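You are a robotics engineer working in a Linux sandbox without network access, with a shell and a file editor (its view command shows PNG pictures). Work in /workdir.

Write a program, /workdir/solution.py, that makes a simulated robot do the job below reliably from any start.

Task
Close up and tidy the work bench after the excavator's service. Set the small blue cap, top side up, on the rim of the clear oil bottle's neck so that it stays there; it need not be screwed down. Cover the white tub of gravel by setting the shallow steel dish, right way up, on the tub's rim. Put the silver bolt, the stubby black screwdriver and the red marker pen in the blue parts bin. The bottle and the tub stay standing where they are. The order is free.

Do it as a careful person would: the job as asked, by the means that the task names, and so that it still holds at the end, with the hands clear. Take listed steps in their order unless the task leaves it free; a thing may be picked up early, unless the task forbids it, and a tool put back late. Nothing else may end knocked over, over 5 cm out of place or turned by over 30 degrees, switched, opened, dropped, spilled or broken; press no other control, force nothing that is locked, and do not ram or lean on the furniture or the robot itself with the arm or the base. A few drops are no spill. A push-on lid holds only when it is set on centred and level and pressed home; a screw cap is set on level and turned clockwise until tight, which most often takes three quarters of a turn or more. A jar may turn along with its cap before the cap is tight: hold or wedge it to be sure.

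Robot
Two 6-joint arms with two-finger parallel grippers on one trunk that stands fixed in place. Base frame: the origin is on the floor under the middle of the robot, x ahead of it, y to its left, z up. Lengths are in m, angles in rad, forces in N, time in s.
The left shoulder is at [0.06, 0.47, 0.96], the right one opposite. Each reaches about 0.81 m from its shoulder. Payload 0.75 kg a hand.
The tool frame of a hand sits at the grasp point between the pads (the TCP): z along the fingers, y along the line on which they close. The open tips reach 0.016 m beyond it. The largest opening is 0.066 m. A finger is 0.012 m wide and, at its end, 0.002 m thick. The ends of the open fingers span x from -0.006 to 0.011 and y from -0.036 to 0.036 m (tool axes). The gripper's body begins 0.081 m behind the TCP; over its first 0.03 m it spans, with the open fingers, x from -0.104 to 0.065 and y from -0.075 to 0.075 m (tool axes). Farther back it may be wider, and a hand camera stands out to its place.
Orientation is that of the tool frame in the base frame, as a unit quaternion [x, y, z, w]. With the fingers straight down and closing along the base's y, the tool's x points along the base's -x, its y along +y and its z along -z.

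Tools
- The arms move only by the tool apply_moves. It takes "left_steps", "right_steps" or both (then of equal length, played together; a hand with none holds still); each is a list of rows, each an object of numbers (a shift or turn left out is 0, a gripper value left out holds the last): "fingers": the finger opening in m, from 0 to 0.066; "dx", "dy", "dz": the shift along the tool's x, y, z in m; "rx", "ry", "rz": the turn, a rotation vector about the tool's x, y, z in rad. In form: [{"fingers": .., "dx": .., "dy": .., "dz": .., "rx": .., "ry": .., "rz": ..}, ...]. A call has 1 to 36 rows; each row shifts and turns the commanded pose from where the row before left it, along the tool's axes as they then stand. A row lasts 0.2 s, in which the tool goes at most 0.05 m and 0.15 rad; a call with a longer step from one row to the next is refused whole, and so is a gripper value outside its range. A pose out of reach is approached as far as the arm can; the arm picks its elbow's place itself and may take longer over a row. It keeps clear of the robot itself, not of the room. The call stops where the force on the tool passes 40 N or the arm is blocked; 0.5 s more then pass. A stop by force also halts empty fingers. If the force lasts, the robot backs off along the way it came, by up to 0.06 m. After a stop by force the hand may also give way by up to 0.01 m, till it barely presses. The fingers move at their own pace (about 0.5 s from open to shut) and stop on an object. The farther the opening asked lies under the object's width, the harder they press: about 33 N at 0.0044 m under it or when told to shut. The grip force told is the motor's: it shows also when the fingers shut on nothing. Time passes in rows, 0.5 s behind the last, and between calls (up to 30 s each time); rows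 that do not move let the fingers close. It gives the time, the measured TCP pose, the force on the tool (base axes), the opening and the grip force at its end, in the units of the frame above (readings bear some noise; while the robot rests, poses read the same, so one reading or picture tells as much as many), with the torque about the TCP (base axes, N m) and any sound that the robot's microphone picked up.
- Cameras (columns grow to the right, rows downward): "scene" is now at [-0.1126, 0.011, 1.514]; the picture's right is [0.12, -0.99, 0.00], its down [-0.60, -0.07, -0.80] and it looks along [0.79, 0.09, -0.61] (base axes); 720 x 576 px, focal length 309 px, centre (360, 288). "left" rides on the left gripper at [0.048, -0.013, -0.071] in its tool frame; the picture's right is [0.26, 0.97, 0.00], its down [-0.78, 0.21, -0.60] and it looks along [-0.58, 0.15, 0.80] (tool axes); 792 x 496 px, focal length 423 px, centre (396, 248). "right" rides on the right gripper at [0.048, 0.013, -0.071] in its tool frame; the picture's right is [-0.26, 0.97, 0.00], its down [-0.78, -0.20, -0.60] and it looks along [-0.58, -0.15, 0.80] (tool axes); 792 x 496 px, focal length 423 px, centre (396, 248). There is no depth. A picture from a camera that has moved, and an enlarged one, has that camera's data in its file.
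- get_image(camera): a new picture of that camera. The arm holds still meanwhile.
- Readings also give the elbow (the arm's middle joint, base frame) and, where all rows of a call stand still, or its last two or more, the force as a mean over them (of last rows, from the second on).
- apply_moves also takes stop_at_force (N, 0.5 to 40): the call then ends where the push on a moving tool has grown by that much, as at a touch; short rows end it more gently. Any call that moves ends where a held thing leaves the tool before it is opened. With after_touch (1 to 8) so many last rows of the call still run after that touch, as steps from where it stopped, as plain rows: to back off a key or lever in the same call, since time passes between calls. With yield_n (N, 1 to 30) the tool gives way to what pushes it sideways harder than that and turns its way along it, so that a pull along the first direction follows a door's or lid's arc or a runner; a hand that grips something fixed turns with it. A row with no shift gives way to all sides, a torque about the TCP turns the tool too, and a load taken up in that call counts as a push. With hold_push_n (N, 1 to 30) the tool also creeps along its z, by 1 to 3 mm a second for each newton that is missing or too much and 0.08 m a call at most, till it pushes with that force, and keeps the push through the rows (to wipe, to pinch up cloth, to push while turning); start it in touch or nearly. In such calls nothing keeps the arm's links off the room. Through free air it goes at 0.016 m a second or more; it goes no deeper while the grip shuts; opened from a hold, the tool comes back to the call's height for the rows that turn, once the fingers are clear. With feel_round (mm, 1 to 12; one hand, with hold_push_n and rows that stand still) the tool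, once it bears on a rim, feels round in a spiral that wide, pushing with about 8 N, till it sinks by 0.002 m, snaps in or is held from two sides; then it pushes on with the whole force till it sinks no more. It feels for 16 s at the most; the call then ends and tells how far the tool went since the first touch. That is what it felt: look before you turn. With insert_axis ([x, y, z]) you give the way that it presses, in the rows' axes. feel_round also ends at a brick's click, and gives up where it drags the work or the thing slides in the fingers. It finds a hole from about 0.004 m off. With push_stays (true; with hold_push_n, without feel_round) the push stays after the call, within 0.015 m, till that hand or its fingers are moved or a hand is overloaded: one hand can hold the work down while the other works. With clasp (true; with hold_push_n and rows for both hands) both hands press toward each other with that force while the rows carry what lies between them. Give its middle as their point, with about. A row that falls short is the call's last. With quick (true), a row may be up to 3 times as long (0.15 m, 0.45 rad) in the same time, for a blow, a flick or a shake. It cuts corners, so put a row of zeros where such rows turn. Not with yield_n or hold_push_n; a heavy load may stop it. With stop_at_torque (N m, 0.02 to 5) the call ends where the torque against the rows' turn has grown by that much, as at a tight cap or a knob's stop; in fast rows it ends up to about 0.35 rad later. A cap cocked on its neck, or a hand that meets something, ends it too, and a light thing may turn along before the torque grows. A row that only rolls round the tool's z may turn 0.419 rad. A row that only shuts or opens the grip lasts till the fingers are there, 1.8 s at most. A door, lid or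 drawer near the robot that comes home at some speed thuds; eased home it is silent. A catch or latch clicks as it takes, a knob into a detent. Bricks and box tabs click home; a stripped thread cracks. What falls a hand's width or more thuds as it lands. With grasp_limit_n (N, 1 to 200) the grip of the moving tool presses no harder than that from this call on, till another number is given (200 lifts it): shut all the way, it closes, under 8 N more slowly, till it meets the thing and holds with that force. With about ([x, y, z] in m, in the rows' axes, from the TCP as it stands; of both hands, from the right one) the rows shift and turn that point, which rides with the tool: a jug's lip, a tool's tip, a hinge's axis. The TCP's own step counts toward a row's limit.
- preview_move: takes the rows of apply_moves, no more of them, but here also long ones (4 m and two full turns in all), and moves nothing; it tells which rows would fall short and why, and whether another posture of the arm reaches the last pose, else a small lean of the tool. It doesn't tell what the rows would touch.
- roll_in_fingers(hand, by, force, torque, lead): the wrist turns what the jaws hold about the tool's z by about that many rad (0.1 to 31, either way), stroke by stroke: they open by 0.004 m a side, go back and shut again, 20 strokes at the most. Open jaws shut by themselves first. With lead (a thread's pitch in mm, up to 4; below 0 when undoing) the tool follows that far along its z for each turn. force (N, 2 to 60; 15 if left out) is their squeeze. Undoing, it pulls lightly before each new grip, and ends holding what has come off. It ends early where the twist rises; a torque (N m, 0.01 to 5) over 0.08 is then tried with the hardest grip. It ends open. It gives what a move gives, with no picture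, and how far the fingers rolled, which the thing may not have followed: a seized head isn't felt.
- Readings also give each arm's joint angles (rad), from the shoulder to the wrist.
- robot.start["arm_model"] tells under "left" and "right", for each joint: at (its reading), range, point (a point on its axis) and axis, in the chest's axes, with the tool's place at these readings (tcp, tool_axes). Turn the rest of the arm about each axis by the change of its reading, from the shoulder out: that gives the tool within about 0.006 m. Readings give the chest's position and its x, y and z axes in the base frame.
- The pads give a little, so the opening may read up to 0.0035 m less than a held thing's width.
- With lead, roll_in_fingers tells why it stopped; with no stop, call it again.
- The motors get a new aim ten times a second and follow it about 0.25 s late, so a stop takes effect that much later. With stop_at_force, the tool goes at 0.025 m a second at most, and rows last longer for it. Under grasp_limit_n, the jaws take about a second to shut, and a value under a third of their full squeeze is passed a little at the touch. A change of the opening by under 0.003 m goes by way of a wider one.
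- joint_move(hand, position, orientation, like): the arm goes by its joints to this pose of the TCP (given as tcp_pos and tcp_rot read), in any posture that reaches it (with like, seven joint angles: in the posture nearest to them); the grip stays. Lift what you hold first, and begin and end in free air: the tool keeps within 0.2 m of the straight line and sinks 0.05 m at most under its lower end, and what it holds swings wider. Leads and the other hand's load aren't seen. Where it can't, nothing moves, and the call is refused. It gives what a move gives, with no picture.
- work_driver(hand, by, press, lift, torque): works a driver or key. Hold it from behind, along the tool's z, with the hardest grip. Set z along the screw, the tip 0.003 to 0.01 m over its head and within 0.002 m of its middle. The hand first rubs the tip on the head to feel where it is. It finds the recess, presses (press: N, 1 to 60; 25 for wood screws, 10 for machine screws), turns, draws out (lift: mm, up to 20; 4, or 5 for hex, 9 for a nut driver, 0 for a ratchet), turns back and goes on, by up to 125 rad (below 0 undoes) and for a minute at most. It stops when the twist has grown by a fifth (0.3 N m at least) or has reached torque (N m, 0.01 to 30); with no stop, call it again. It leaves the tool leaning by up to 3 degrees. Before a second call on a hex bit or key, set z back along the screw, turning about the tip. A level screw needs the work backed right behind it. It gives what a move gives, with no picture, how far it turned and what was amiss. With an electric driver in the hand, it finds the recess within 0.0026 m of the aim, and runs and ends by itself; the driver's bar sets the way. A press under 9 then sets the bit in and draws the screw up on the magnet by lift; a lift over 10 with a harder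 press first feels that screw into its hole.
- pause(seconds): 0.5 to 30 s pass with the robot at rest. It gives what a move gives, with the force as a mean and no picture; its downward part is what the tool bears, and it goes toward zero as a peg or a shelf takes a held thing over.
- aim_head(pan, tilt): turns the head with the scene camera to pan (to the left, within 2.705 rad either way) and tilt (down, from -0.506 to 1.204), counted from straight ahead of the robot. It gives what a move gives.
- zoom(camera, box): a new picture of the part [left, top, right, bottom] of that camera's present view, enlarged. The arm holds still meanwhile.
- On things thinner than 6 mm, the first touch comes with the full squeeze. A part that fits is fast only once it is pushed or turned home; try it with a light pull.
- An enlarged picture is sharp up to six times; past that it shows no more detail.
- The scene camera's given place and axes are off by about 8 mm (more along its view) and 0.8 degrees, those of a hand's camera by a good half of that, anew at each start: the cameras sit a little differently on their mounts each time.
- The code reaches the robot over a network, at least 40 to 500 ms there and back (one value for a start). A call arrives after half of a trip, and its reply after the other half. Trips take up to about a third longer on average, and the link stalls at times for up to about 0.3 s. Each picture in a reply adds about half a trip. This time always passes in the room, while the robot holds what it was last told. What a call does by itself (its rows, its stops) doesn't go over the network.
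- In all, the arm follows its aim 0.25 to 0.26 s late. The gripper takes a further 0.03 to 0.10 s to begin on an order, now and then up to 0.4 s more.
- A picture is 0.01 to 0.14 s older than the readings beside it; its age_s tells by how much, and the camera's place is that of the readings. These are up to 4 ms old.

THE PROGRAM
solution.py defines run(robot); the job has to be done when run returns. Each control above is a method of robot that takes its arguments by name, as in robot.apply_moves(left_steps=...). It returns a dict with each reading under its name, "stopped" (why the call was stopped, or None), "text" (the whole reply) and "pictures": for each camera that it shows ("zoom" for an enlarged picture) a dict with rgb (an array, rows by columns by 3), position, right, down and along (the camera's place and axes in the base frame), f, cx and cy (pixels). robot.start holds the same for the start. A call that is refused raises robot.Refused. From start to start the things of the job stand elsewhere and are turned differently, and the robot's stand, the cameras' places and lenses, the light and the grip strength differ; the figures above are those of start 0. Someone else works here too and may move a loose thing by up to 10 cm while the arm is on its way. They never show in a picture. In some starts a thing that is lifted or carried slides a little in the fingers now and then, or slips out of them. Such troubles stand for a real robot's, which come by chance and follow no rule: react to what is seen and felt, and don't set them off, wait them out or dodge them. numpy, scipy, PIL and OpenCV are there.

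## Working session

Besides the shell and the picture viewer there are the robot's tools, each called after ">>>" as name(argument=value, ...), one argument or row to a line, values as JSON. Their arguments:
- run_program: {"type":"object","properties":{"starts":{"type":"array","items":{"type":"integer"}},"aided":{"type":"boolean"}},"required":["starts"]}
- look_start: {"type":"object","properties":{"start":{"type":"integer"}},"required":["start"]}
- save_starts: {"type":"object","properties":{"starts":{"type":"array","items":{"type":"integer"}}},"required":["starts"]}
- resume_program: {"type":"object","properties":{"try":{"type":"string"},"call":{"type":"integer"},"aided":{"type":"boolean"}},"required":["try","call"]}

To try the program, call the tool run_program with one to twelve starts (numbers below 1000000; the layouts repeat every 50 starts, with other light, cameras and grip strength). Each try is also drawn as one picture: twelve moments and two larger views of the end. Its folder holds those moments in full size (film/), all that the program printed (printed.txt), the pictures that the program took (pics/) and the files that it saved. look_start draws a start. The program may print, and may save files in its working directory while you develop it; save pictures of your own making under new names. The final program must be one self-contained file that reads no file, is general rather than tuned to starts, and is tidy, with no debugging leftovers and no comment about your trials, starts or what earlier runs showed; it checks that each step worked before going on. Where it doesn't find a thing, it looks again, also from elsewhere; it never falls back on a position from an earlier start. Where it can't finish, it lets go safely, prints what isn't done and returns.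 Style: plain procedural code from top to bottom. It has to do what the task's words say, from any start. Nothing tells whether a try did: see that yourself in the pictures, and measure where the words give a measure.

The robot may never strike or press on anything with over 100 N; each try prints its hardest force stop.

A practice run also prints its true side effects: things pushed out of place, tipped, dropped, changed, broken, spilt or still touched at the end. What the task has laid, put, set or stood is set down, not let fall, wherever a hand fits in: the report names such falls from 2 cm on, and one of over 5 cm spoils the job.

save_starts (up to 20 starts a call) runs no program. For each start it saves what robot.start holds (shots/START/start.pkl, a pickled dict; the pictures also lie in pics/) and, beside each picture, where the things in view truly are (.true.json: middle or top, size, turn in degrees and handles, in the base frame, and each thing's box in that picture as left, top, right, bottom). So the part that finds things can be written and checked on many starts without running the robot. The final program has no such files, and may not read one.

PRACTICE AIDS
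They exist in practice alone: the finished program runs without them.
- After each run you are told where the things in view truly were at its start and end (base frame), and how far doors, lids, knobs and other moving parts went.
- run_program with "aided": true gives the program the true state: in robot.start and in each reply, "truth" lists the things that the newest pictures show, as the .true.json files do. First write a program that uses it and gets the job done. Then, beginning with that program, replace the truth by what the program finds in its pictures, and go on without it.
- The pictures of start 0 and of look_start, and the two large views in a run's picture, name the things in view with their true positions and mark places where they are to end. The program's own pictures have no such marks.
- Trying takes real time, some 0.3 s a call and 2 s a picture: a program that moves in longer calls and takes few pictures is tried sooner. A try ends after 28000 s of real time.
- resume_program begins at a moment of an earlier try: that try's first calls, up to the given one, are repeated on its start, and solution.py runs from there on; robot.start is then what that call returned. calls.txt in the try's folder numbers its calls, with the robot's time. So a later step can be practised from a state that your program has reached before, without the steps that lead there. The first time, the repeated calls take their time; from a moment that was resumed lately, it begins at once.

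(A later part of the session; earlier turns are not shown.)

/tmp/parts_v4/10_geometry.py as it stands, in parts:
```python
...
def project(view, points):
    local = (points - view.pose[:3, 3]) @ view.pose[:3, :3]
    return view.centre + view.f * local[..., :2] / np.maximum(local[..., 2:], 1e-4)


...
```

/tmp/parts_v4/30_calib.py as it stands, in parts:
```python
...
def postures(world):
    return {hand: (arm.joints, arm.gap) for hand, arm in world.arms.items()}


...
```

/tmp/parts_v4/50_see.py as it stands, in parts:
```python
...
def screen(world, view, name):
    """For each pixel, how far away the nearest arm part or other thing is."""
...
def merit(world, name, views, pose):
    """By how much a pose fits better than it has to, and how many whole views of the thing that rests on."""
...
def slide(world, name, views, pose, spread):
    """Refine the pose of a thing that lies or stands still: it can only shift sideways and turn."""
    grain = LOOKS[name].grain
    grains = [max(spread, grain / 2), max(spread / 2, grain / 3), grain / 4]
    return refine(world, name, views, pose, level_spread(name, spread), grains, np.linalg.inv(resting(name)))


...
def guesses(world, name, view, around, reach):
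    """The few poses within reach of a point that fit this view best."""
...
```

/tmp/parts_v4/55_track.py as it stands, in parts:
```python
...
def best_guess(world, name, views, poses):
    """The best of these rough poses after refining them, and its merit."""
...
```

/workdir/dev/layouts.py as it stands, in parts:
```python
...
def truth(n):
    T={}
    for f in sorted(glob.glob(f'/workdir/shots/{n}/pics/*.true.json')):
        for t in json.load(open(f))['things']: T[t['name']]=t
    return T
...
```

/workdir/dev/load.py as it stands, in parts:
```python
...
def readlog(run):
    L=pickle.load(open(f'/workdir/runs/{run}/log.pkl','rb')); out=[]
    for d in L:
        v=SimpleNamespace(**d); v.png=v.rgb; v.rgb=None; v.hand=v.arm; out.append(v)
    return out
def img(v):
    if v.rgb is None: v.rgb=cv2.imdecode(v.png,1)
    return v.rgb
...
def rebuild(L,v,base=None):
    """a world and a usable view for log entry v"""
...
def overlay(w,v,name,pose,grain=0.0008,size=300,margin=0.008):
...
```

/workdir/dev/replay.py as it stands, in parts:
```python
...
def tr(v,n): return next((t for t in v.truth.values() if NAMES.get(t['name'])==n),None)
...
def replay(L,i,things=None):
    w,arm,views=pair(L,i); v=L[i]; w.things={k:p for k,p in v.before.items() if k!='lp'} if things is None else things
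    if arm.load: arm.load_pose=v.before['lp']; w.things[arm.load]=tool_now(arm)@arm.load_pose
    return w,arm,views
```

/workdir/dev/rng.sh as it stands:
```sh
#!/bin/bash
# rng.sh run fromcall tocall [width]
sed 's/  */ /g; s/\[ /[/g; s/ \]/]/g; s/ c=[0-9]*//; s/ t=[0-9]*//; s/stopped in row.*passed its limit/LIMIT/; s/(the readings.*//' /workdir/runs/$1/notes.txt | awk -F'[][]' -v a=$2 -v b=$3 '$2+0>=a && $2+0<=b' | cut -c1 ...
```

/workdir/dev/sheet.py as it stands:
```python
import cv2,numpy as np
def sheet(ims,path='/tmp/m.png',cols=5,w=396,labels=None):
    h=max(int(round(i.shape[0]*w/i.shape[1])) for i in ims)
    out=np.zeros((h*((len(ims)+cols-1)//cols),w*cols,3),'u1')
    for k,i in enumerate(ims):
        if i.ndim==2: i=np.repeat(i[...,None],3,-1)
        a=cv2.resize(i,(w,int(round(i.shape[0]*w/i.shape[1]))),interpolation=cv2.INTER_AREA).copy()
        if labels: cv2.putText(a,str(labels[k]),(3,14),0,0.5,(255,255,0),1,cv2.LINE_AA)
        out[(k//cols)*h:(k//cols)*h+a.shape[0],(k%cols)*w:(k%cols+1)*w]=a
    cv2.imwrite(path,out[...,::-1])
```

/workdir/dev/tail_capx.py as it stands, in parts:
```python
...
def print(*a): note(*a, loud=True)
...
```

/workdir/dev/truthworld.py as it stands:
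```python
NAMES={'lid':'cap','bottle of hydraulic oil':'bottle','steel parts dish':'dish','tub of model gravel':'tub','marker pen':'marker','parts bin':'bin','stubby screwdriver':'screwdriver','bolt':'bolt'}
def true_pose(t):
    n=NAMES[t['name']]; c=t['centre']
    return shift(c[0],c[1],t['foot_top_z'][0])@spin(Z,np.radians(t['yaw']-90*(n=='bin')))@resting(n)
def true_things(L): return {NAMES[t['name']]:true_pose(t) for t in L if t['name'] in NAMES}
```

View /workdir/runs/027_start69/film.png

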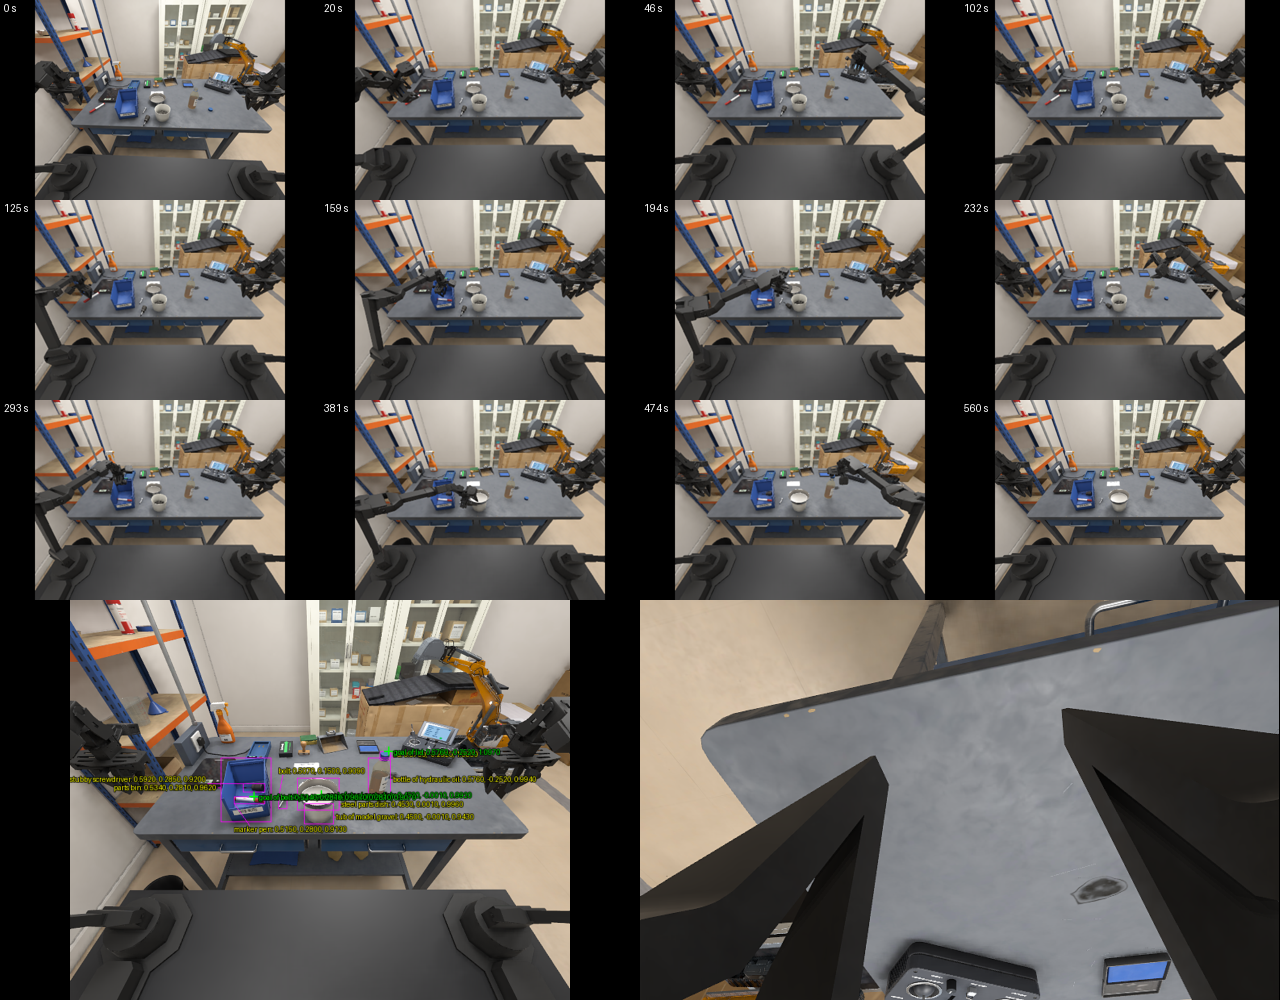

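```bash
cd /workdir/dev; ./rng.sh 027_start88 58 90 260; ./rng.sh 027_start88 145 200 220; ./rng.sh 027_start88 250 290 220; cat replay.py | head -40; sed -n 40,80p load.py; cat ov.py
```

```text
[58] fingers 29.0 -> 29.2
[86] search marker LOST
[86] stock {'marker'} {'marker': False, 'screwdriver': False, 'bolt': False, 'dish': False, 'cap': False}
[86] PLAN screwdriver left bin g0 cost 2.51 worst 0.99 lean 15.00
[87] fingers 45.0 -> 44.8
[90] look 29 tcp [432. 312. 1043.] gap 44.8 | screwdriver 0.07/0.2 0.28/1.0 moved 0.5mm 0d err [-0.4 -2.6 -3.] z 916 tilt 0 {'marker'}
[145] look 55 tcp [620. 267. 995.] gap 19.3 | bolt 0.16/0.5 0.00/0.0 moved 14.2mm 173d err [-2.7 -2.6 2.3] z 910 tilt 115 {'marker'}
[145] PLAN dish left tub g0 cost 3.40 worst 0.92 lean 47.00
[146] fingers 26.0 -> 26.3
[150] look 57 tcp [595. 74. 1047.] gap 26.3 | dish 0.17/0.4 0.14/0.7 moved 1.3mm 0d err [-1.7 -4.4 0.] z 921 tilt 0 {'marker'}
[151] settle [2.9 -1.5 -0.8]
[153] look 59 tcp [596. 73. 963.] gap 26.3 | dish 0.10/0.4 0.05/0.3 moved 0.0mm 0d err [-1.7 -4.4 0.] z 921 tilt 0 {'marker'}
[154] settle [-2.1 -0.2 1.]
[157] look 61 tcp [602. 77. 936.] gap 26.3 | dish 0.05/0.3 0.06/0.3 moved 0.0mm 0d err [-1.7 -4.4 0.] z 921 tilt 0 {'marker'}
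[158] settle [0.7 0.3 -0.5]
[159] fingers 0.0 -> 3.0
[162] look 63 tcp [602. 80. 941.] gap 3.0 | tub 0.00/0.0 0.46/1.0 moved 0.0mm 0d err [-2.5 -4.1 -0.5] z 943 tilt 0 | dish 0.03/0.3 0.01/0.3 moved 2.7mm 2d err [-0.1 -5.7 0.7] z 929 tilt 2 {'marker'}
[165] look 65 tcp [487. -50. 1040.] gap 3.0 | tub 0.01/0.2 0.42/1.0 moved 0.0mm 0d err [-2.5 -4.1 -0.5] z 943 tilt 0 | dish -0.00/0.3 0.04/0.3 moved 0.7mm 1d err [-1.7 -5. 1.1] z 1035 tilt 9 {'marker'}
[166] TEXT LIMIT at 40 N 
[166] Setback: the left arm was stopped: LIMIT at 40 N 
[167] TEXT LIMIT at 40 N 
[167] Setback: the left arm was stopped: LIMIT at 40 N 
[169] look 67 tcp [424. -111. 1010.] gap 3.0 | tub -0.02/0.0 0.08/0.3 moved 0.9mm 0d err [-2.1 -4.9 -0.5] z 943 tilt 0 | dish 0.04/0.3 0.07/0.4 moved 0.0mm 0d err [-3.4 -5.2 0.5] z 997 tilt 0 {'marker'}
[170] TEXT LIMIT at 40 N 
[170] Setback: the left arm was stopped: LIMIT at 40 N 
[173] look 69 tcp [413. -93. 1029.] gap 3.0 | dish -0.03/0.3 0.09/0.5 moved 0.3mm 0d err [-2.7 -4.8 1.5] z 1021 tilt 10 | ALSO tub 9mm err [-1.5 -5.4 -0.5] z 943 tilt 0 {'marker'}
[176] look 71 tcp [450. 176. 1031.] gap 3.0 | dish 0.00/0.3 0.25/0.6 moved 2.0mm 1d err [-2.3 -4. 0.4] z 1018 tilt 3 {'marker'}
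[178] settle [-0.2 0.3 -0.1]
[180] look 73 tcp [457. 174. 946.] gap 3.0 | dish 0.04/0.3 0.26/0.6 moved 0.8mm 1d err [-2.4 -3.4 1.1] z 932 tilt 0 {'marker'}
[182] settle [0.2 -1.7 -0.4]
[183] fingers 26.0 -> 25.7
[187] look 75 tcp [449. 176. 986.] gap 25.7 | dish 0.15/0.6 0.28/0.7 moved 0.9mm 0d err [-1.6 -3.7 0.] z 921 tilt 0 {'marker'}
[187] PLAN dish left tub g0 cost 1.57 worst 0.86 lean 46.00
[188] fingers 26.0 -> 25.7
[194] settle [1.1 -0.7 -0.1]
[196] look 77 tcp [487. 97. 961.] gap 25.7 | dish 0.08/0.4 -0.02/0.1 moved 1.2mm 0d err [-0.4 -3.7 0.] z 921 tilt 0 {'marker'}
[196] settle [0.4 -0.2 -1.]
[199] look 79 tcp [491. 105. 937.] gap 25.7 | dish 0.04/0.3 -0.05/0.1 moved 0.0mm 0d err [-0.4 -3.7 0.] z 921 tilt 0 {'marker'}
[200] settle [-0.3 0.1 -0.3]
[251] settle [0.1 0.3 0.8]
[252] fingers 50.0 -> 50.1
[256] look 103 tcp [647. -304. 1160.] gap 50.1 | cap -0.10/0.2 0.26/1.0 moved 2.2mm 0d err [-2.4 -6.1 0.] z 1086 tilt 0 {'marker'}
[283] search marker LOST
[283] stock {'marker'} {'marker': False, 'screwdriver': True, 'bolt': True, 'dish': True, 'cap': True}
[283] Not done: the marker is not in the bin.
[283] end: real 1686 views 113
exec(open('/workdir/dev/load.py').read())
def tr(v,n): return next((t for t in v.truth.values() if NAMES.get(t['name'])==n),None)
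def centre(n, p): return (p @ shift(z=0 if n in RESTING else HULLS[n][:, 2].max() / 2))[:3, 3]
def replay(L,i,things=None):
    w,arm,views=pair(L,i); v=L[i]; w.things={k:p for k,p in v.before.items() if k!='lp'} if things is None else things
    if arm.load: arm.load_pose=v.before['lp']; w.things[arm.load]=tool_now(arm)@arm.load_pose
    return w,arm,views
        if ok: cv2.circle(im,tuple(map(int,np.round(p*16))),20,(0,255,0) if f>0.5 else (255,255,0) if f>0.25 else (255,0,0),-1,cv2.LINE_AA,4)
    for p,f,ok in zip((sp[0]+.5)*k-.5,sf[0],sv[0]):
        if ok: cv2.circle(im,tuple(map(int,np.round(p*16))),44,(0,255,255) if f>0.5 else (255,0,255),1,cv2.LINE_AA,4)
    return im,c[0],sh[0],o[0]
def survey_of(run):
    L=readlog(run); w=rebuild(L,L[0]); V=[L[0]]
    for v in L[1:]:
        if v.tag!='survey': break
        post={h:(a['joints'],a['gap']) for h,a in v.arms.items()}
        img(v); v.arm=w.arms[v.hand]; v.postures=post; v.bench=bench_colour(v)
        if v.bench is None: v.bench=V[-1].bench
        V.append(v)
    return w,V
RUNS=['010_start3']+[f'011_start{n}' for n in (0,1,2,4,6,7,8,9,11,13,16,19)]
def crop(im,px,pad=12):
    lo,hi=px.min(0)-pad,px.max(0)+pad; n=int((hi-lo).max()); return cv2.getRectSubPix(im,(n,n),tuple(map(float,np.round((lo+hi)/2))))
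def big(im,w): return cv2.resize(im,(w,w),interpolation=cv2.INTER_CUBIC)
exec(open('/workdir/dev/replay.py').read())
# usage: ov.py run name i1,i2,...  -> overlays of belief in scene & hand views
L=readlog(sys.argv[1]); name=sys.argv[2]; ims=[]; lab=[]
size=int(sys.argv[4]) if len(sys.argv)>4 else 300
for i in eval(sys.argv[3]):
    w,arm,views=pair(L,i)
    for v in views:
        o=overlay(w,v,name,w.things[name],size=size,margin=0.02)
        ims.append(np.zeros((size,size,3),'u1') if o is None else o[0]); lab.append(f'{i} '+('' if o is None else '%.2f %.2f %.2f'%o[1:]))
sheet(ims,cols=min(len(ims),int(1900/size)//2*2),w=size,labels=lab)
```

```bash
cd /workdir/dev; cat sheet.py; python - <<'E'
exec(open('/workdir/dev/replay.py').read())
L=readlog('027_start88')
for i in range(19,29): print(i,L[i].tag,L[i].hand,L[i].n,tr(L[i],'marker')['centre'],tr(L[i],'marker')['yaw'],tr(L[i],'marker')['tilt'],'marker pen' in L[i].fresh)
ims=[]
for i in (17,19,21,22,23,24):
    v=L[i]; im=img(v); p=project(v,np.array([tr(v,'marker')['centre']]))[0]
    ims.append(cv2.getRectSubPix(im,(400,400),tuple(map(float,p))))
sheet(ims,cols=3,w=400,labels=[17,19,21,22,23,24])
E
```

```text
import cv2,numpy as np
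def sheet(ims,path='/tmp/m.png',cols=5,w=396,labels=None):
    h=max(int(round(i.shape[0]*w/i.shape[1])) for i in ims)
    out=np.zeros((h*((len(ims)+cols-1)//cols),w*cols,3),'u1')
    for k,i in enumerate(ims):
        if i.ndim==2: i=np.repeat(i[...,None],3,-1)
        a=cv2.resize(i,(w,int(round(i.shape[0]*w/i.shape[1]))),interpolation=cv2.INTER_AREA).copy()
        if labels: cv2.putText(a,str(labels[k]),(3,14),0,0.5,(255,255,0),1,cv2.LINE_AA)
        out[(k//cols)*h:(k//cols)*h+a.shape[0],(k%cols)*w:(k%cols+1)*w]=a
    cv2.imwrite(path,out[...,::-1])
19 marker left 53 [0.539, 0.505, 0.909] -5.0 0 True
20 marker None 54 [0.539, 0.505, 0.909] -5.0 0 True
21 stock None 66 [0.536, 0.492, 0.908] -4.0 54 True
22 stock left 68 [0.536, 0.492, 0.908] -4.0 54 True
23 stock left 70 [0.536, 0.492, 0.908] -4.0 54 True
24 stock left 72 [0.536, 0.492, 0.908] -4.0 54 True
25 stock right 75 [0.536, 0.492, 0.908] -4.0 54 True
26 stock right 77 [0.536, 0.492, 0.908] -4.0 54 True
27 stock right 79 [0.536, 0.492, 0.908] -4.0 54 True
28 stock None 86 [0.536, 0.492, 0.908] -4.0 54 True
```

View /tmp/m.png

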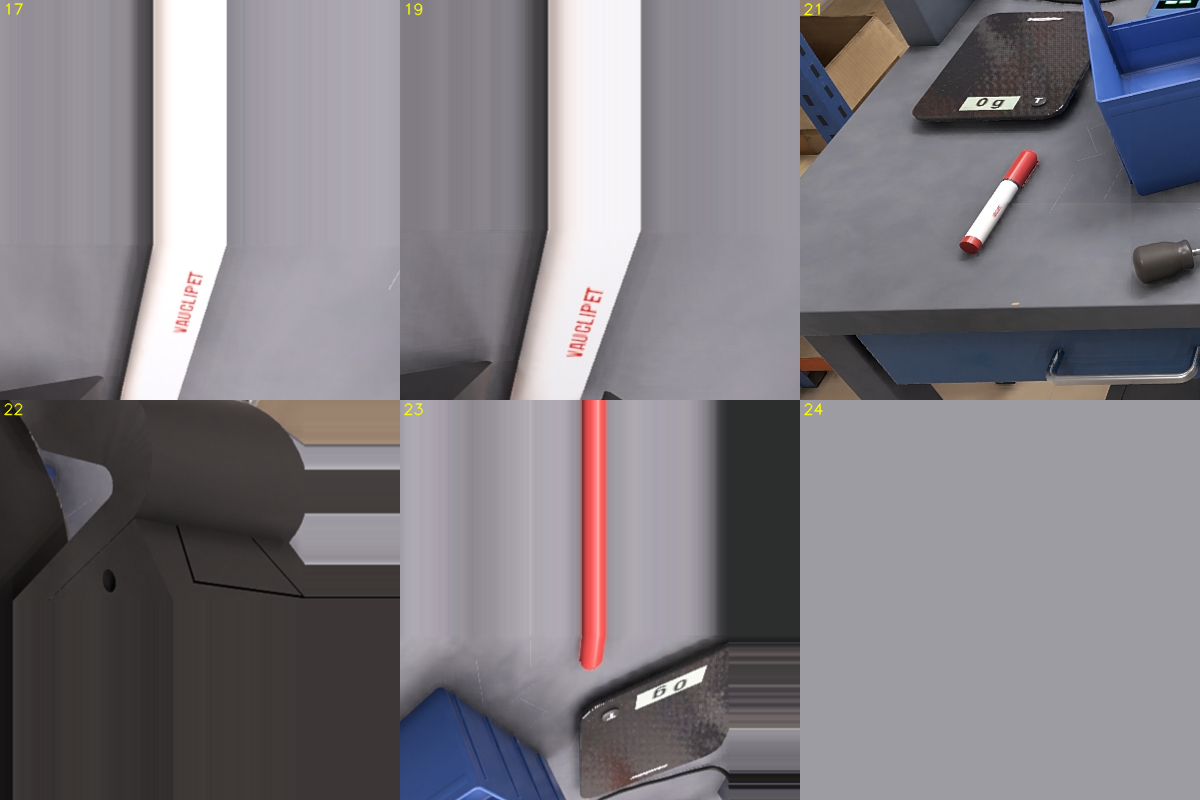

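```bash
cd /workdir/dev; cat truthworld.py; python - <<'E'
exec(open('/workdir/dev/replay.py').read())
L=readlog('027_start88')
def views_of(L,idx):
    w=rebuild(L,L[idx[0]]); V=[]
    for i in idx:
        v=L[i]; post={h:(a['joints'],a['gap']) for h,a in v.arms.items()}
        img(v); v.arm=w.arms[v.hand] if v.hand else None; v.postures=post; v.bench=None; V.append(v)
    return w,V
w,V=views_of(L,[28,22,23,24,25,26,27])
P=true_things(L[28].truth.values())['marker']
G=guesses(w,'marker',V[0],(0.5,0),1.0); print(G[:,:3,3]); p,m=best_guess(w,'marker',V,G); print(p[:3,3],m,[merit(w,'marker',[v],p) for v in V])
p1=slide(w,'marker',V[:1],p,0.002); print(p1[:3,3],merit(w,'marker',V[:1],p1))
ims=[]
for v in V:
    o=overlay(w,v,'marker',p,size=500,margin=0.02)
    if o: ims.append(o[0]); print(o[1:])
sheet(ims,cols=3,w=500)
E
```

```text
NAMES={'lid':'cap','bottle of hydraulic oil':'bottle','steel parts dish':'dish','tub of model gravel':'tub','marker pen':'marker','parts bin':'bin','stubby screwdriver':'screwdriver','bolt':'bolt'}
def true_pose(t):
    n=NAMES[t['name']]; c=t['centre']
    return shift(c[0],c[1],t['foot_top_z'][0])@spin(Z,np.radians(t['yaw']-90*(n=='bin')))@resting(n)
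def true_things(L): return {NAMES[t['name']]:true_pose(t) for t in L if t['name'] in NAMES}
[[0.534 0.491 0.909]
 [0.495 0.493 0.909]
 [0.534 0.492 0.909]]
[0.536 0.49  0.909] 0.031906902702209194 [(np.float64(0.26648161765539424), np.float64(1.0)), (np.float64(-0.13510935565210738), np.float64(0.22641509433962265)), (np.float64(0.10627891410071896), np.float64(0.22641509433962262)), (0.0, 0.0), (np.float64(0.0), np.float64(0.0)), (np.float64(0.0), np.float64(0.0)), (np.float64(-0.2057442734017968), np.float64(0.5833333333333333))]
[0.536 0.491 0.909] (np.float64(0.27820685303436143), np.float64(1.0))
(np.float64(0.4935081750154495), np.float64(1.0), np.float64(0.3645775734253649))
(np.float64(0.0), np.float64(0.22641509433962265), np.float64(-0.0585591362894706))
(np.float64(0.1875), np.float64(0.22641509433962262), np.float64(0.0947533002439535))
(np.float64(0.0), np.float64(0.0), np.float64(0.0))
(np.float64(0.0), np.float64(0.0), np.float64(0.0))
(np.float64(0.00477994978427887), np.float64(0.5833333333333333), np.float64(-0.003967581627269588))
```

View /tmp/m.png

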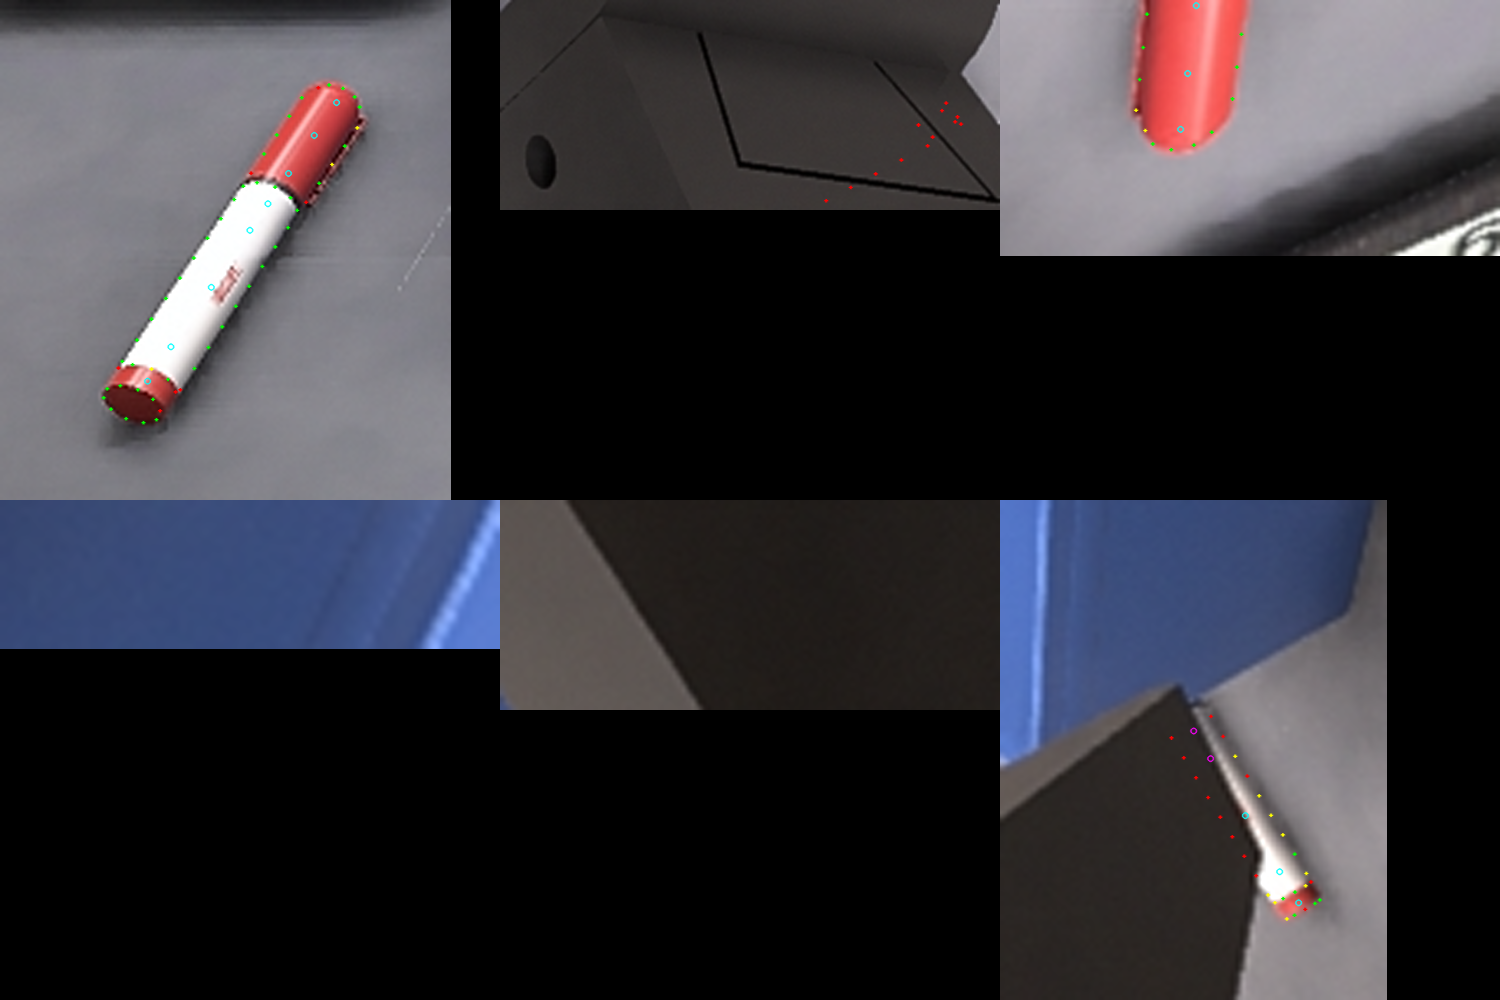

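```bash
cd /workdir/dev; cat > maskview.py <<'E'
exec(open('/workdir/dev/replay.py').read())
def views_of(L,idx):
    w=rebuild(L,L[idx[0]]); V=[]
    for i in idx:
        v=L[i]; post={h:(a['joints'],a['gap']) for h,a in v.arms.items()}
        img(v); v.arm=w.arms[v.hand] if v.hand else None; v.postures=post; v.bench=None; V.append(v)
    return w,V
if __name__=='__main__':
    L=readlog(sys.argv[1]); idx=eval(sys.argv[2]); ims=[]; lab=[]
    for i in idx:
        w,(v,)=views_of(L,[i]); w.things={}
        d=screen(w,v,None); im=np.clip((v.rgb/255.)**0.6*255,0,255).astype('u1').copy()
        cs,_=cv2.findContours(((d<1)&(d>0)).astype('u1'),cv2.RETR_LIST,cv2.CHAIN_APPROX_NONE); cv2.drawContours(im,cs,-1,(0,255,0),1)
        ims.append(im); lab.append(f'{i} {v.hand} gap {v.postures[v.hand][1]*1000:.0f}')
    sheet(ims,cols=3,w=640,labels=lab)
E
python maskview.py 027_start88 '[22,27,2,9,29,35,47,63,97]'
```

```text
(no output)
```

View /tmp/m.png

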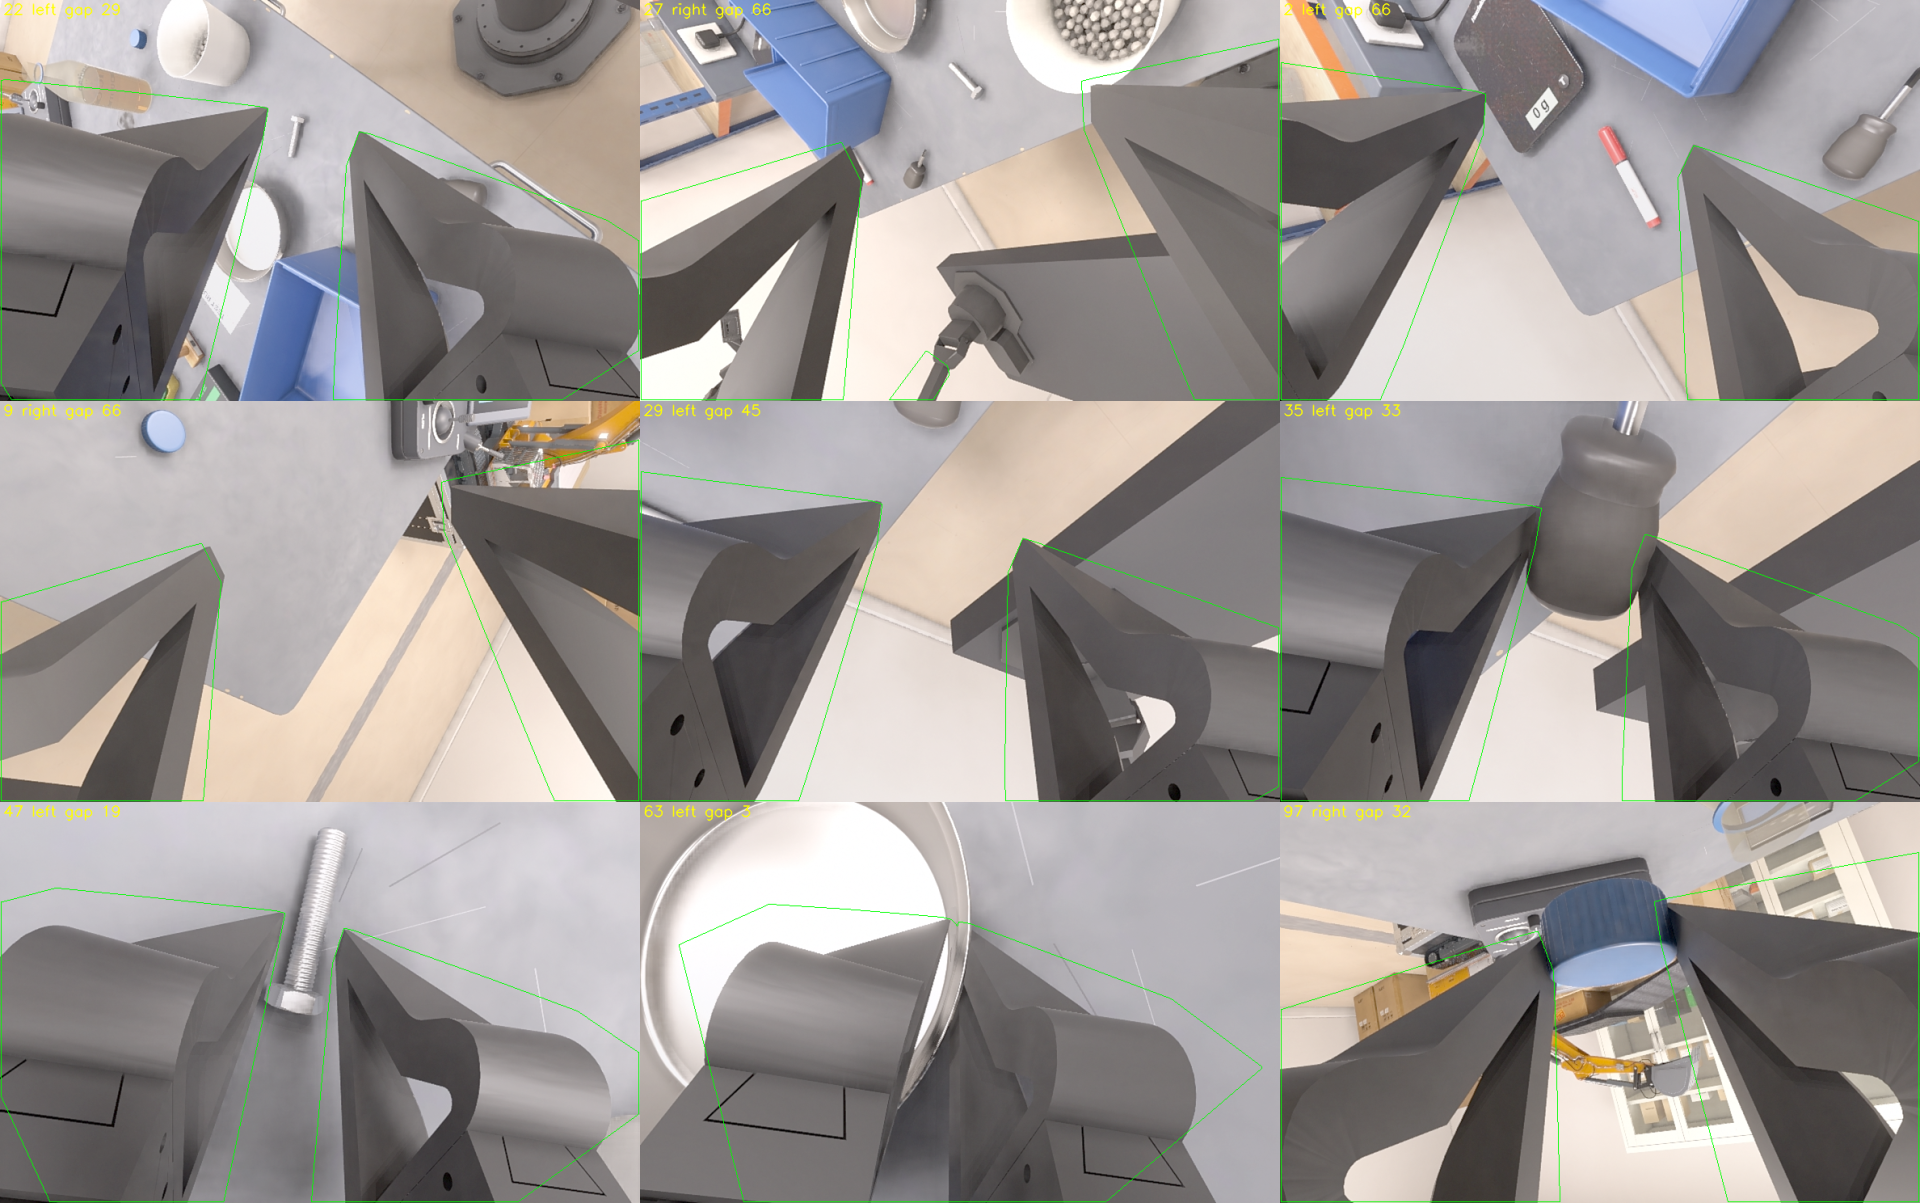

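```bash
cd /workdir/dev; grep -E 'PLAN|stock|Setback|ALSO' ../runs/027_start52/notes.txt | sed 's/  */ /g; s/np.float64//g' | cut -c1-210; python - <<'E'
exec(open('/workdir/dev/replay.py').read())
L=readlog('027_start52'); last=None
for i,v in enumerate(L):
    t=tr(v,'bin'); c=(t['centre'][:2],t['yaw'])
    if c!=last: print(i,v.n,v.tag,c); last=c
E
echo; ./rng.sh 027_start80 215 281 200; cat stress.py
```

```text
[41 t=74 c=60] PLAN marker NONE [((29.9), (1.52), 14), ((25.5), (1.4), 14), ((14.7), (1.12), 38), ((12.8), (1.09), 38), ((32.8), (1.53), 14), ((24.9), (1.36), 14), ((29.8), (1.38), 38), ((25.1), (1.39), 14), ((
[41 t=74 c=62] PLAN screwdriver left bin g0 cost 4.67 worst 1.00 lean 32.00
[72 t=161 c=96] PLAN marker NONE [((29.3), (1.45), 14), ((29.9), (1.38), 14), ((23.9), (1.24), 38), ((21.8), (1.34), 38), ((25.7), (1.4), 14), ((37.3), (1.37), 14), ((27.4), (1.38), 38), ((30.8), (1.5), 14), ((
[72 t=161 c=161] PLAN bolt NONE [((18.0), (1.11), 14), ((22.3), (1.36), 14), ((43.4), (1.69), 38), ((24.1), (1.42), 38), ((198.9), (5.18), 3), ((196.9), (5.1), 3), ((209.3), (5.17), 3), ((21.9), (1.34), 38), ((
[72 t=161 c=166] PLAN dish right tub g0 cost 0.55 worst 0.39 lean 34.00
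[89 t=222 c=171] look 35 tcp [542. -34. 949.] gap 2.7 | tub 0.00/0.0 0.28/0.7 moved 1.7mm 0d err [-3.8 1. -0.5] z 943 tilt 0 | dish 0.02/0.2 0.02/0.2 moved 1.2mm 3d err [-4.1 3.9 2.7] z 931 tilt 2 | ALSO marker
[90 t=226 c=171] Setback: the right arm was stopped: stopped in row 12 (right hand): the held thing left the tool; the commanded pose is now the measured one.
[119 t=272 c=175] stock set() {'marker': False, 'screwdriver': True, 'bolt': False, 'dish': False, 'cap': False}
[119 t=272 c=197] PLAN marker NONE [((34.6), (1.58), 14), ((40.7), (1.81), 14), ((22.0), (1.34), 38), ((21.7), (1.34), 38), ((17.4), (1.16), 14), ((36.2), (1.54), 14), ((25.2), (1.35), 38), ((32.1), (1.5), 14),
[119 t=272 c=270] PLAN bolt NONE [((21.5), (1.34), 14), ((19.4), (1.27), 14), ((43.3), (1.7), 38), ((23.0), (1.31), 38), ((194.7), (5.21), 3), ((192.5), (5.1), 3), ((201.6), (5.21), 3), ((22.3), (1.35), 38), ((
[119 t=272 c=274] PLAN dish right tub g0 cost 0.27 worst 0.31 lean 28.00
[138 t=334 c=282] look 53 tcp [ 487. -105. 1046.] gap 3.7 | tub 0.00/0.0 0.32/0.7 moved 0.0mm 0d err [-3.8 1. -0.5] z 943 tilt 0 | dish 0.12/0.2 0.01/0.2 moved 2.0mm 2d err [-6.5 0.4 -3.7] z 1039 tilt 6 | ALSO 
[148 t=350 c=308] PLAN marker left bench g0 cost 12.44 worst 1.03 lean 20.00
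[177 t=422 c=342] PLAN marker left bin g0 cost 10.33 worst 1.03 lean 6.00
[200 t=509 c=350] look 81 tcp [704. 136. 961.] gap 15.7 | bin -0.01/0.0 0.23/0.7 moved 11.5mm 5d err [-4.8 -0.3 0.5] z 962 tilt 0 | marker -0.10/0.1 0.00/0.0 moved 0.0mm 0d err [-68.6 -38.7 -59.2] z 1003 tilt 1
[200 t=509 c=351] Setback: the marker cannot be set down there with this grip.
[203 t=516 c=354] Setback: the marker cannot be set down there with this grip.
[220 t=550 c=384] PLAN marker NONE [((13.4), (1.05), 14), ((13.6), (1.07), 14), ((32.4), (1.39), 38), ((57.6), (1.43), 38), ((13.5), (1.06), 14), ((13.1), (1.05), 14), ((24.8), (1.17), 38), ((13.5), (1.06), 14)
[220 t=550 c=456] PLAN bolt NONE [((27.1), (1.42), 14), ((25.9), (1.46), 14), ((48.1), (1.82), 38), ((28.0), (1.4), 38), ((232.7), (5.12), 3), ((236.1), (5.13), 3), ((269.2), (5.17), 3), ((19.7), (1.09), 38), (
[220 t=550 c=457] PLAN cap right bottle g0 cost 0.00 worst 0.00 lean 0.00
[251 t=634 c=491] PLAN marker NONE [((13.4), (1.05), 14), ((13.9), (1.07), 14), ((28.5), (1.26), 38), ((67.3), (1.62), 3), ((13.7), (1.07), 14), ((13.6), (1.06), 14), ((18.1), (1.14), 38), ((13.8), (1.07), 14),
[251 t=634 c=559] PLAN bolt NONE [((25.8), (1.33), 14), ((25.8), (1.32), 14), ((49.5), (1.77), 38), ((40.1), (1.68), 38), ((233.8), (5.09), 3), ((233.4), (5.09), 3), ((264.5), (5.11), 3), ((26.5), (1.41), 38), 
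[251 t=634 c=587] PLAN marker left bin g0 cost 13.37 worst 1.06 lean 3.00
[281 t=728 c=666] PLAN bolt NONE [((27.3), (1.5), 14), ((26.3), (1.46), 14), ((27.6), (1.42), 38), ((39.4), (1.65), 38), ((235.7), (5.09), 3), ((250.3), (5.12), 3), ((261.3), (5.12), 3), ((50.6), (1.85), 38), (
[281 t=728 c=735] PLAN bolt NONE [((26.5), (1.48), 14), ((30.4), (1.35), 14), ((30.6), (1.49), 38), ((42.6), (1.75), 38), ((248.2), (5.05), 3), ((233.6), (5.09), 3), ((252.7), (5.1), 3), ((27.4), (1.44), 38), (
[288 t=765 c=736] stock set() {'marker': True, 'screwdriver': True, 'bolt': False, 'dish': True, 'cap': True}
[288 t=765 c=811] PLAN bolt NONE [((26.6), (1.47), 14), ((33.3), (1.42), 14), ((30.1), (1.25), 38), ((50.0), (1.56), 38), ((236.9), (5.14), 3), ((251.9), (5.11), 3), ((242.5), (5.09), 3), ((43.7), (1.84), 38), 
[288 t=765 c=885] PLAN bolt left bin g0 cost 25.46 worst 1.19 lean 39.00
[346 t=912 c=910] stock set() {'marker': True, 'screwdriver': True, 'bolt': True, 'dish': True, 'cap': True}
0 7 survey ([0.67, 0.18], -5.0)
81 199 bin ([0.681, 0.175], -1.0)

[216] look 97 tcp [439. -312. 1108.] gap 32.4 | bottle 0.13/0.2 0.35/0.8 moved 0.0mm 0d err [-5.1 -1.7 0.] z 994 tilt 0 | cap 0.13/0.7 0.03/0.0 moved 0.5mm 1d err [-4.5 -4.9 0.6] z 1098 tilt 4 
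[222] settle [-0.4 0.7 0.4]
[223] fingers 50.0 -> 49.5
[227] look 99 tcp [436. -311. 1152.] gap 49.5 | cap 0.33/1.0 0.17/1.0 moved 4.6mm 22d err [-4.7 -2. 0.] z 1090 tilt 23 
[227] Setback: the cap did not stay where it was put.
[228] fingers 50.0 -> 49.5
[228] PLAN cap right bottle g0 cost 0.00 worst 0.05 lean 19.00
[229] fingers 50.0 -> 49.5
[233] settle [1.5 1.1 -0.2]
[235] look 101 tcp [437. -308. 1128.] gap 49.5 | cap 0.22/1.0 0.17/0.7 moved 0.7mm 0d err [-4.2 -1.7 -0.] z 1090 tilt 23 
[235] settle [0.6 1.2 0.3]
[238] look 103 tcp [441. -313. 1100.] gap 49.5 | cap 0.27/1.0 0.08/0.2 moved 1.7mm 13d err [-3.7 -1.9 -1.3] z 1090 tilt 23 
[238] Setback: the cap is not between the fingers.
[239] fingers 50.0 -> 49.5
[240] PLAN cap right bottle g0 cost 0.03 worst 0.16 lean 32.00
[241] fingers 50.0 -> 49.5
[246] settle [-0.2 -0.7 -0.8]
[248] look 105 tcp [438. -294. 1123.] gap 49.5 | cap 0.23/1.0 0.10/0.7 moved 1.1mm 7d err [-3.9 -1.8 -0.3] z 1090 tilt 23 
[249] settle [0.1 -1.6 1.3]
[251] look 107 tcp [439. -298. 1124.] gap 49.5 | cap 0.30/1.0 0.12/0.8 moved 0.4mm 0d err [-4.4 -2. -0.2] z 1090 tilt 23 
[251] settle [0.4 -1.9 1.6]
[254] look 109 tcp [439. -311. 1103.] gap 49.5 | cap 0.27/1.0 0.11/0.5 moved 0.0mm 0d err [-4.4 -2. -0.2] z 1090 tilt 23 
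[256] settle [0.1 0.1 -0.3]
[257] fingers 0.0 -> 32.6
[260] look 111 tcp [439. -310. 1125.] gap 32.6 | bottle 0.14/0.5 0.36/1.0 moved 0.2mm 0d err [-5.1 -1.9 0.] z 994 tilt 0 | cap 0.20/0.7 0.11/0.4 moved 1.0mm 2d err [-4.2 -2.5 -0.4] z 1115 tilt 22 
[261] settle [0.6 -1.1 1.1]
[263] look 113 tcp [441. -314. 1118.] gap 32.6 | bottle 0.20/0.3 0.36/1.0 moved 0.0mm 0d err [-5.1 -1.9 0.] z 994 tilt 0 | cap 0.12/0.7 0.18/0.5 moved 0.4mm 1d err [-4.7 -2. -0.1] z 1107 tilt 5 
[264] settle [-0. -0.4 -0.3]
[266] look 115 tcp [442. -315. 1111.] gap 32.6 | bottle 0.18/0.3 0.34/0.8 moved 0.0mm 0d err [-5.1 -1.9 0.] z 994 tilt 0 | cap 0.11/0.7 0.21/0.5 moved 0.3mm 1d err [-4.7 -1.6 0.1] z 1099 tilt 4 
[269] settle [0.5 -0.6 0.1]
[270] fingers 50.0 -> 50.2
[274] look 117 tcp [445. -313. 1161.] gap 50.2 | cap 0.38/1.0 0.34/1.0 moved 0.9mm 1d err [-4.8 -1.9 0.9] z 1086 tilt 0 
[281] stock set() {'marker': True, 'screwdriver': True, 'bolt': True, 'dish': True, 'cap': True}
[281] end: real 1457 views 120
exec(open('/workdir/dev/load.py').read())
from layouts import truth
s=pickle.load(open('/workdir/shots/0/start.pkl','rb'))
np.set_printoptions(precision=2)
def pick_only(w,name,arm,grip,skew=0):
    def terms_of(v):
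        tool,g=grip_pose(name,grip,v)
        if skew:
            lo,hi=grip.span; pl=lo+(hi-lo)*(v[:,0]+1)/2
            tool=shift(x=pl)@spin(Z,skew)@shift(x=-pl)@tool
        return np.hstack([g,visit_strains(w,arm,name,grip,w.things[name]@tool)])
    v,c,worst=optimise(terms_of,w.random.uniform(-1,1,(300,4)),w.random,20,50)
    return worst
rng=np.random.default_rng(1); res={}
for k in range(int(sys.argv[1])):
    n=k%40
    w=SimpleNamespace(things=true_things(truth(n).values()),random=np.random.default_rng(0),arms={h:new_arm(h,s) for h in HANDS},lost=set())
    for name in GOALS:
        if name not in w.things: continue
        old=w.things[name]
        for _ in range(100):
            a,r=rng.uniform(0,6.28),rng.uniform(0.04,0.1)
            p=shift(old[0,3]+r*np.cos(a),old[1,3]+r*np.sin(a),BENCH)@spin(Z,np.arctan2(old[1,0],old[0,0])+rng.uniform(-.5,.5))@resting(name)
            gap=clearance(w,carried(p[None],HULLS[name]),(name,),np.zeros(1,bool))[0]
            if gap>0.02 and p[0,3]>0.29: break
        w.things[name]=p
        best=9
        for arm in sorted(w.arms.values(),key=lambda a:length(p[:2,3]-SHOULDER[a.hand][:2])):
            for grip in GRIPS[name]:
                if best>1.0: best=min(best,pick_only(w,name,arm,grip))
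        sk=best
        if best>1.05 and name in RESTING:
            g=GRIPS[name][0]
            for skew in (0.6,-0.6):
                g2=SimpleNamespace(**vars(g)); g2.room=g.room+(g.width*0.21+0.011)/2
                for arm in w.arms.values(): sk=min(sk,pick_only(w,name,arm,g2,skew))
        res.setdefault(name,[]).append((best,sk))
        if best>1.05: print(n,name,p[:2,3],'gap %.0f'%(gap*1000),'%.2f -> %.2f'%(best,sk),flush=True)
        w.things[name]=old
for name,r in res.items(): r=np.array(r); print(name,len(r),(r>1.15).sum(0))
```

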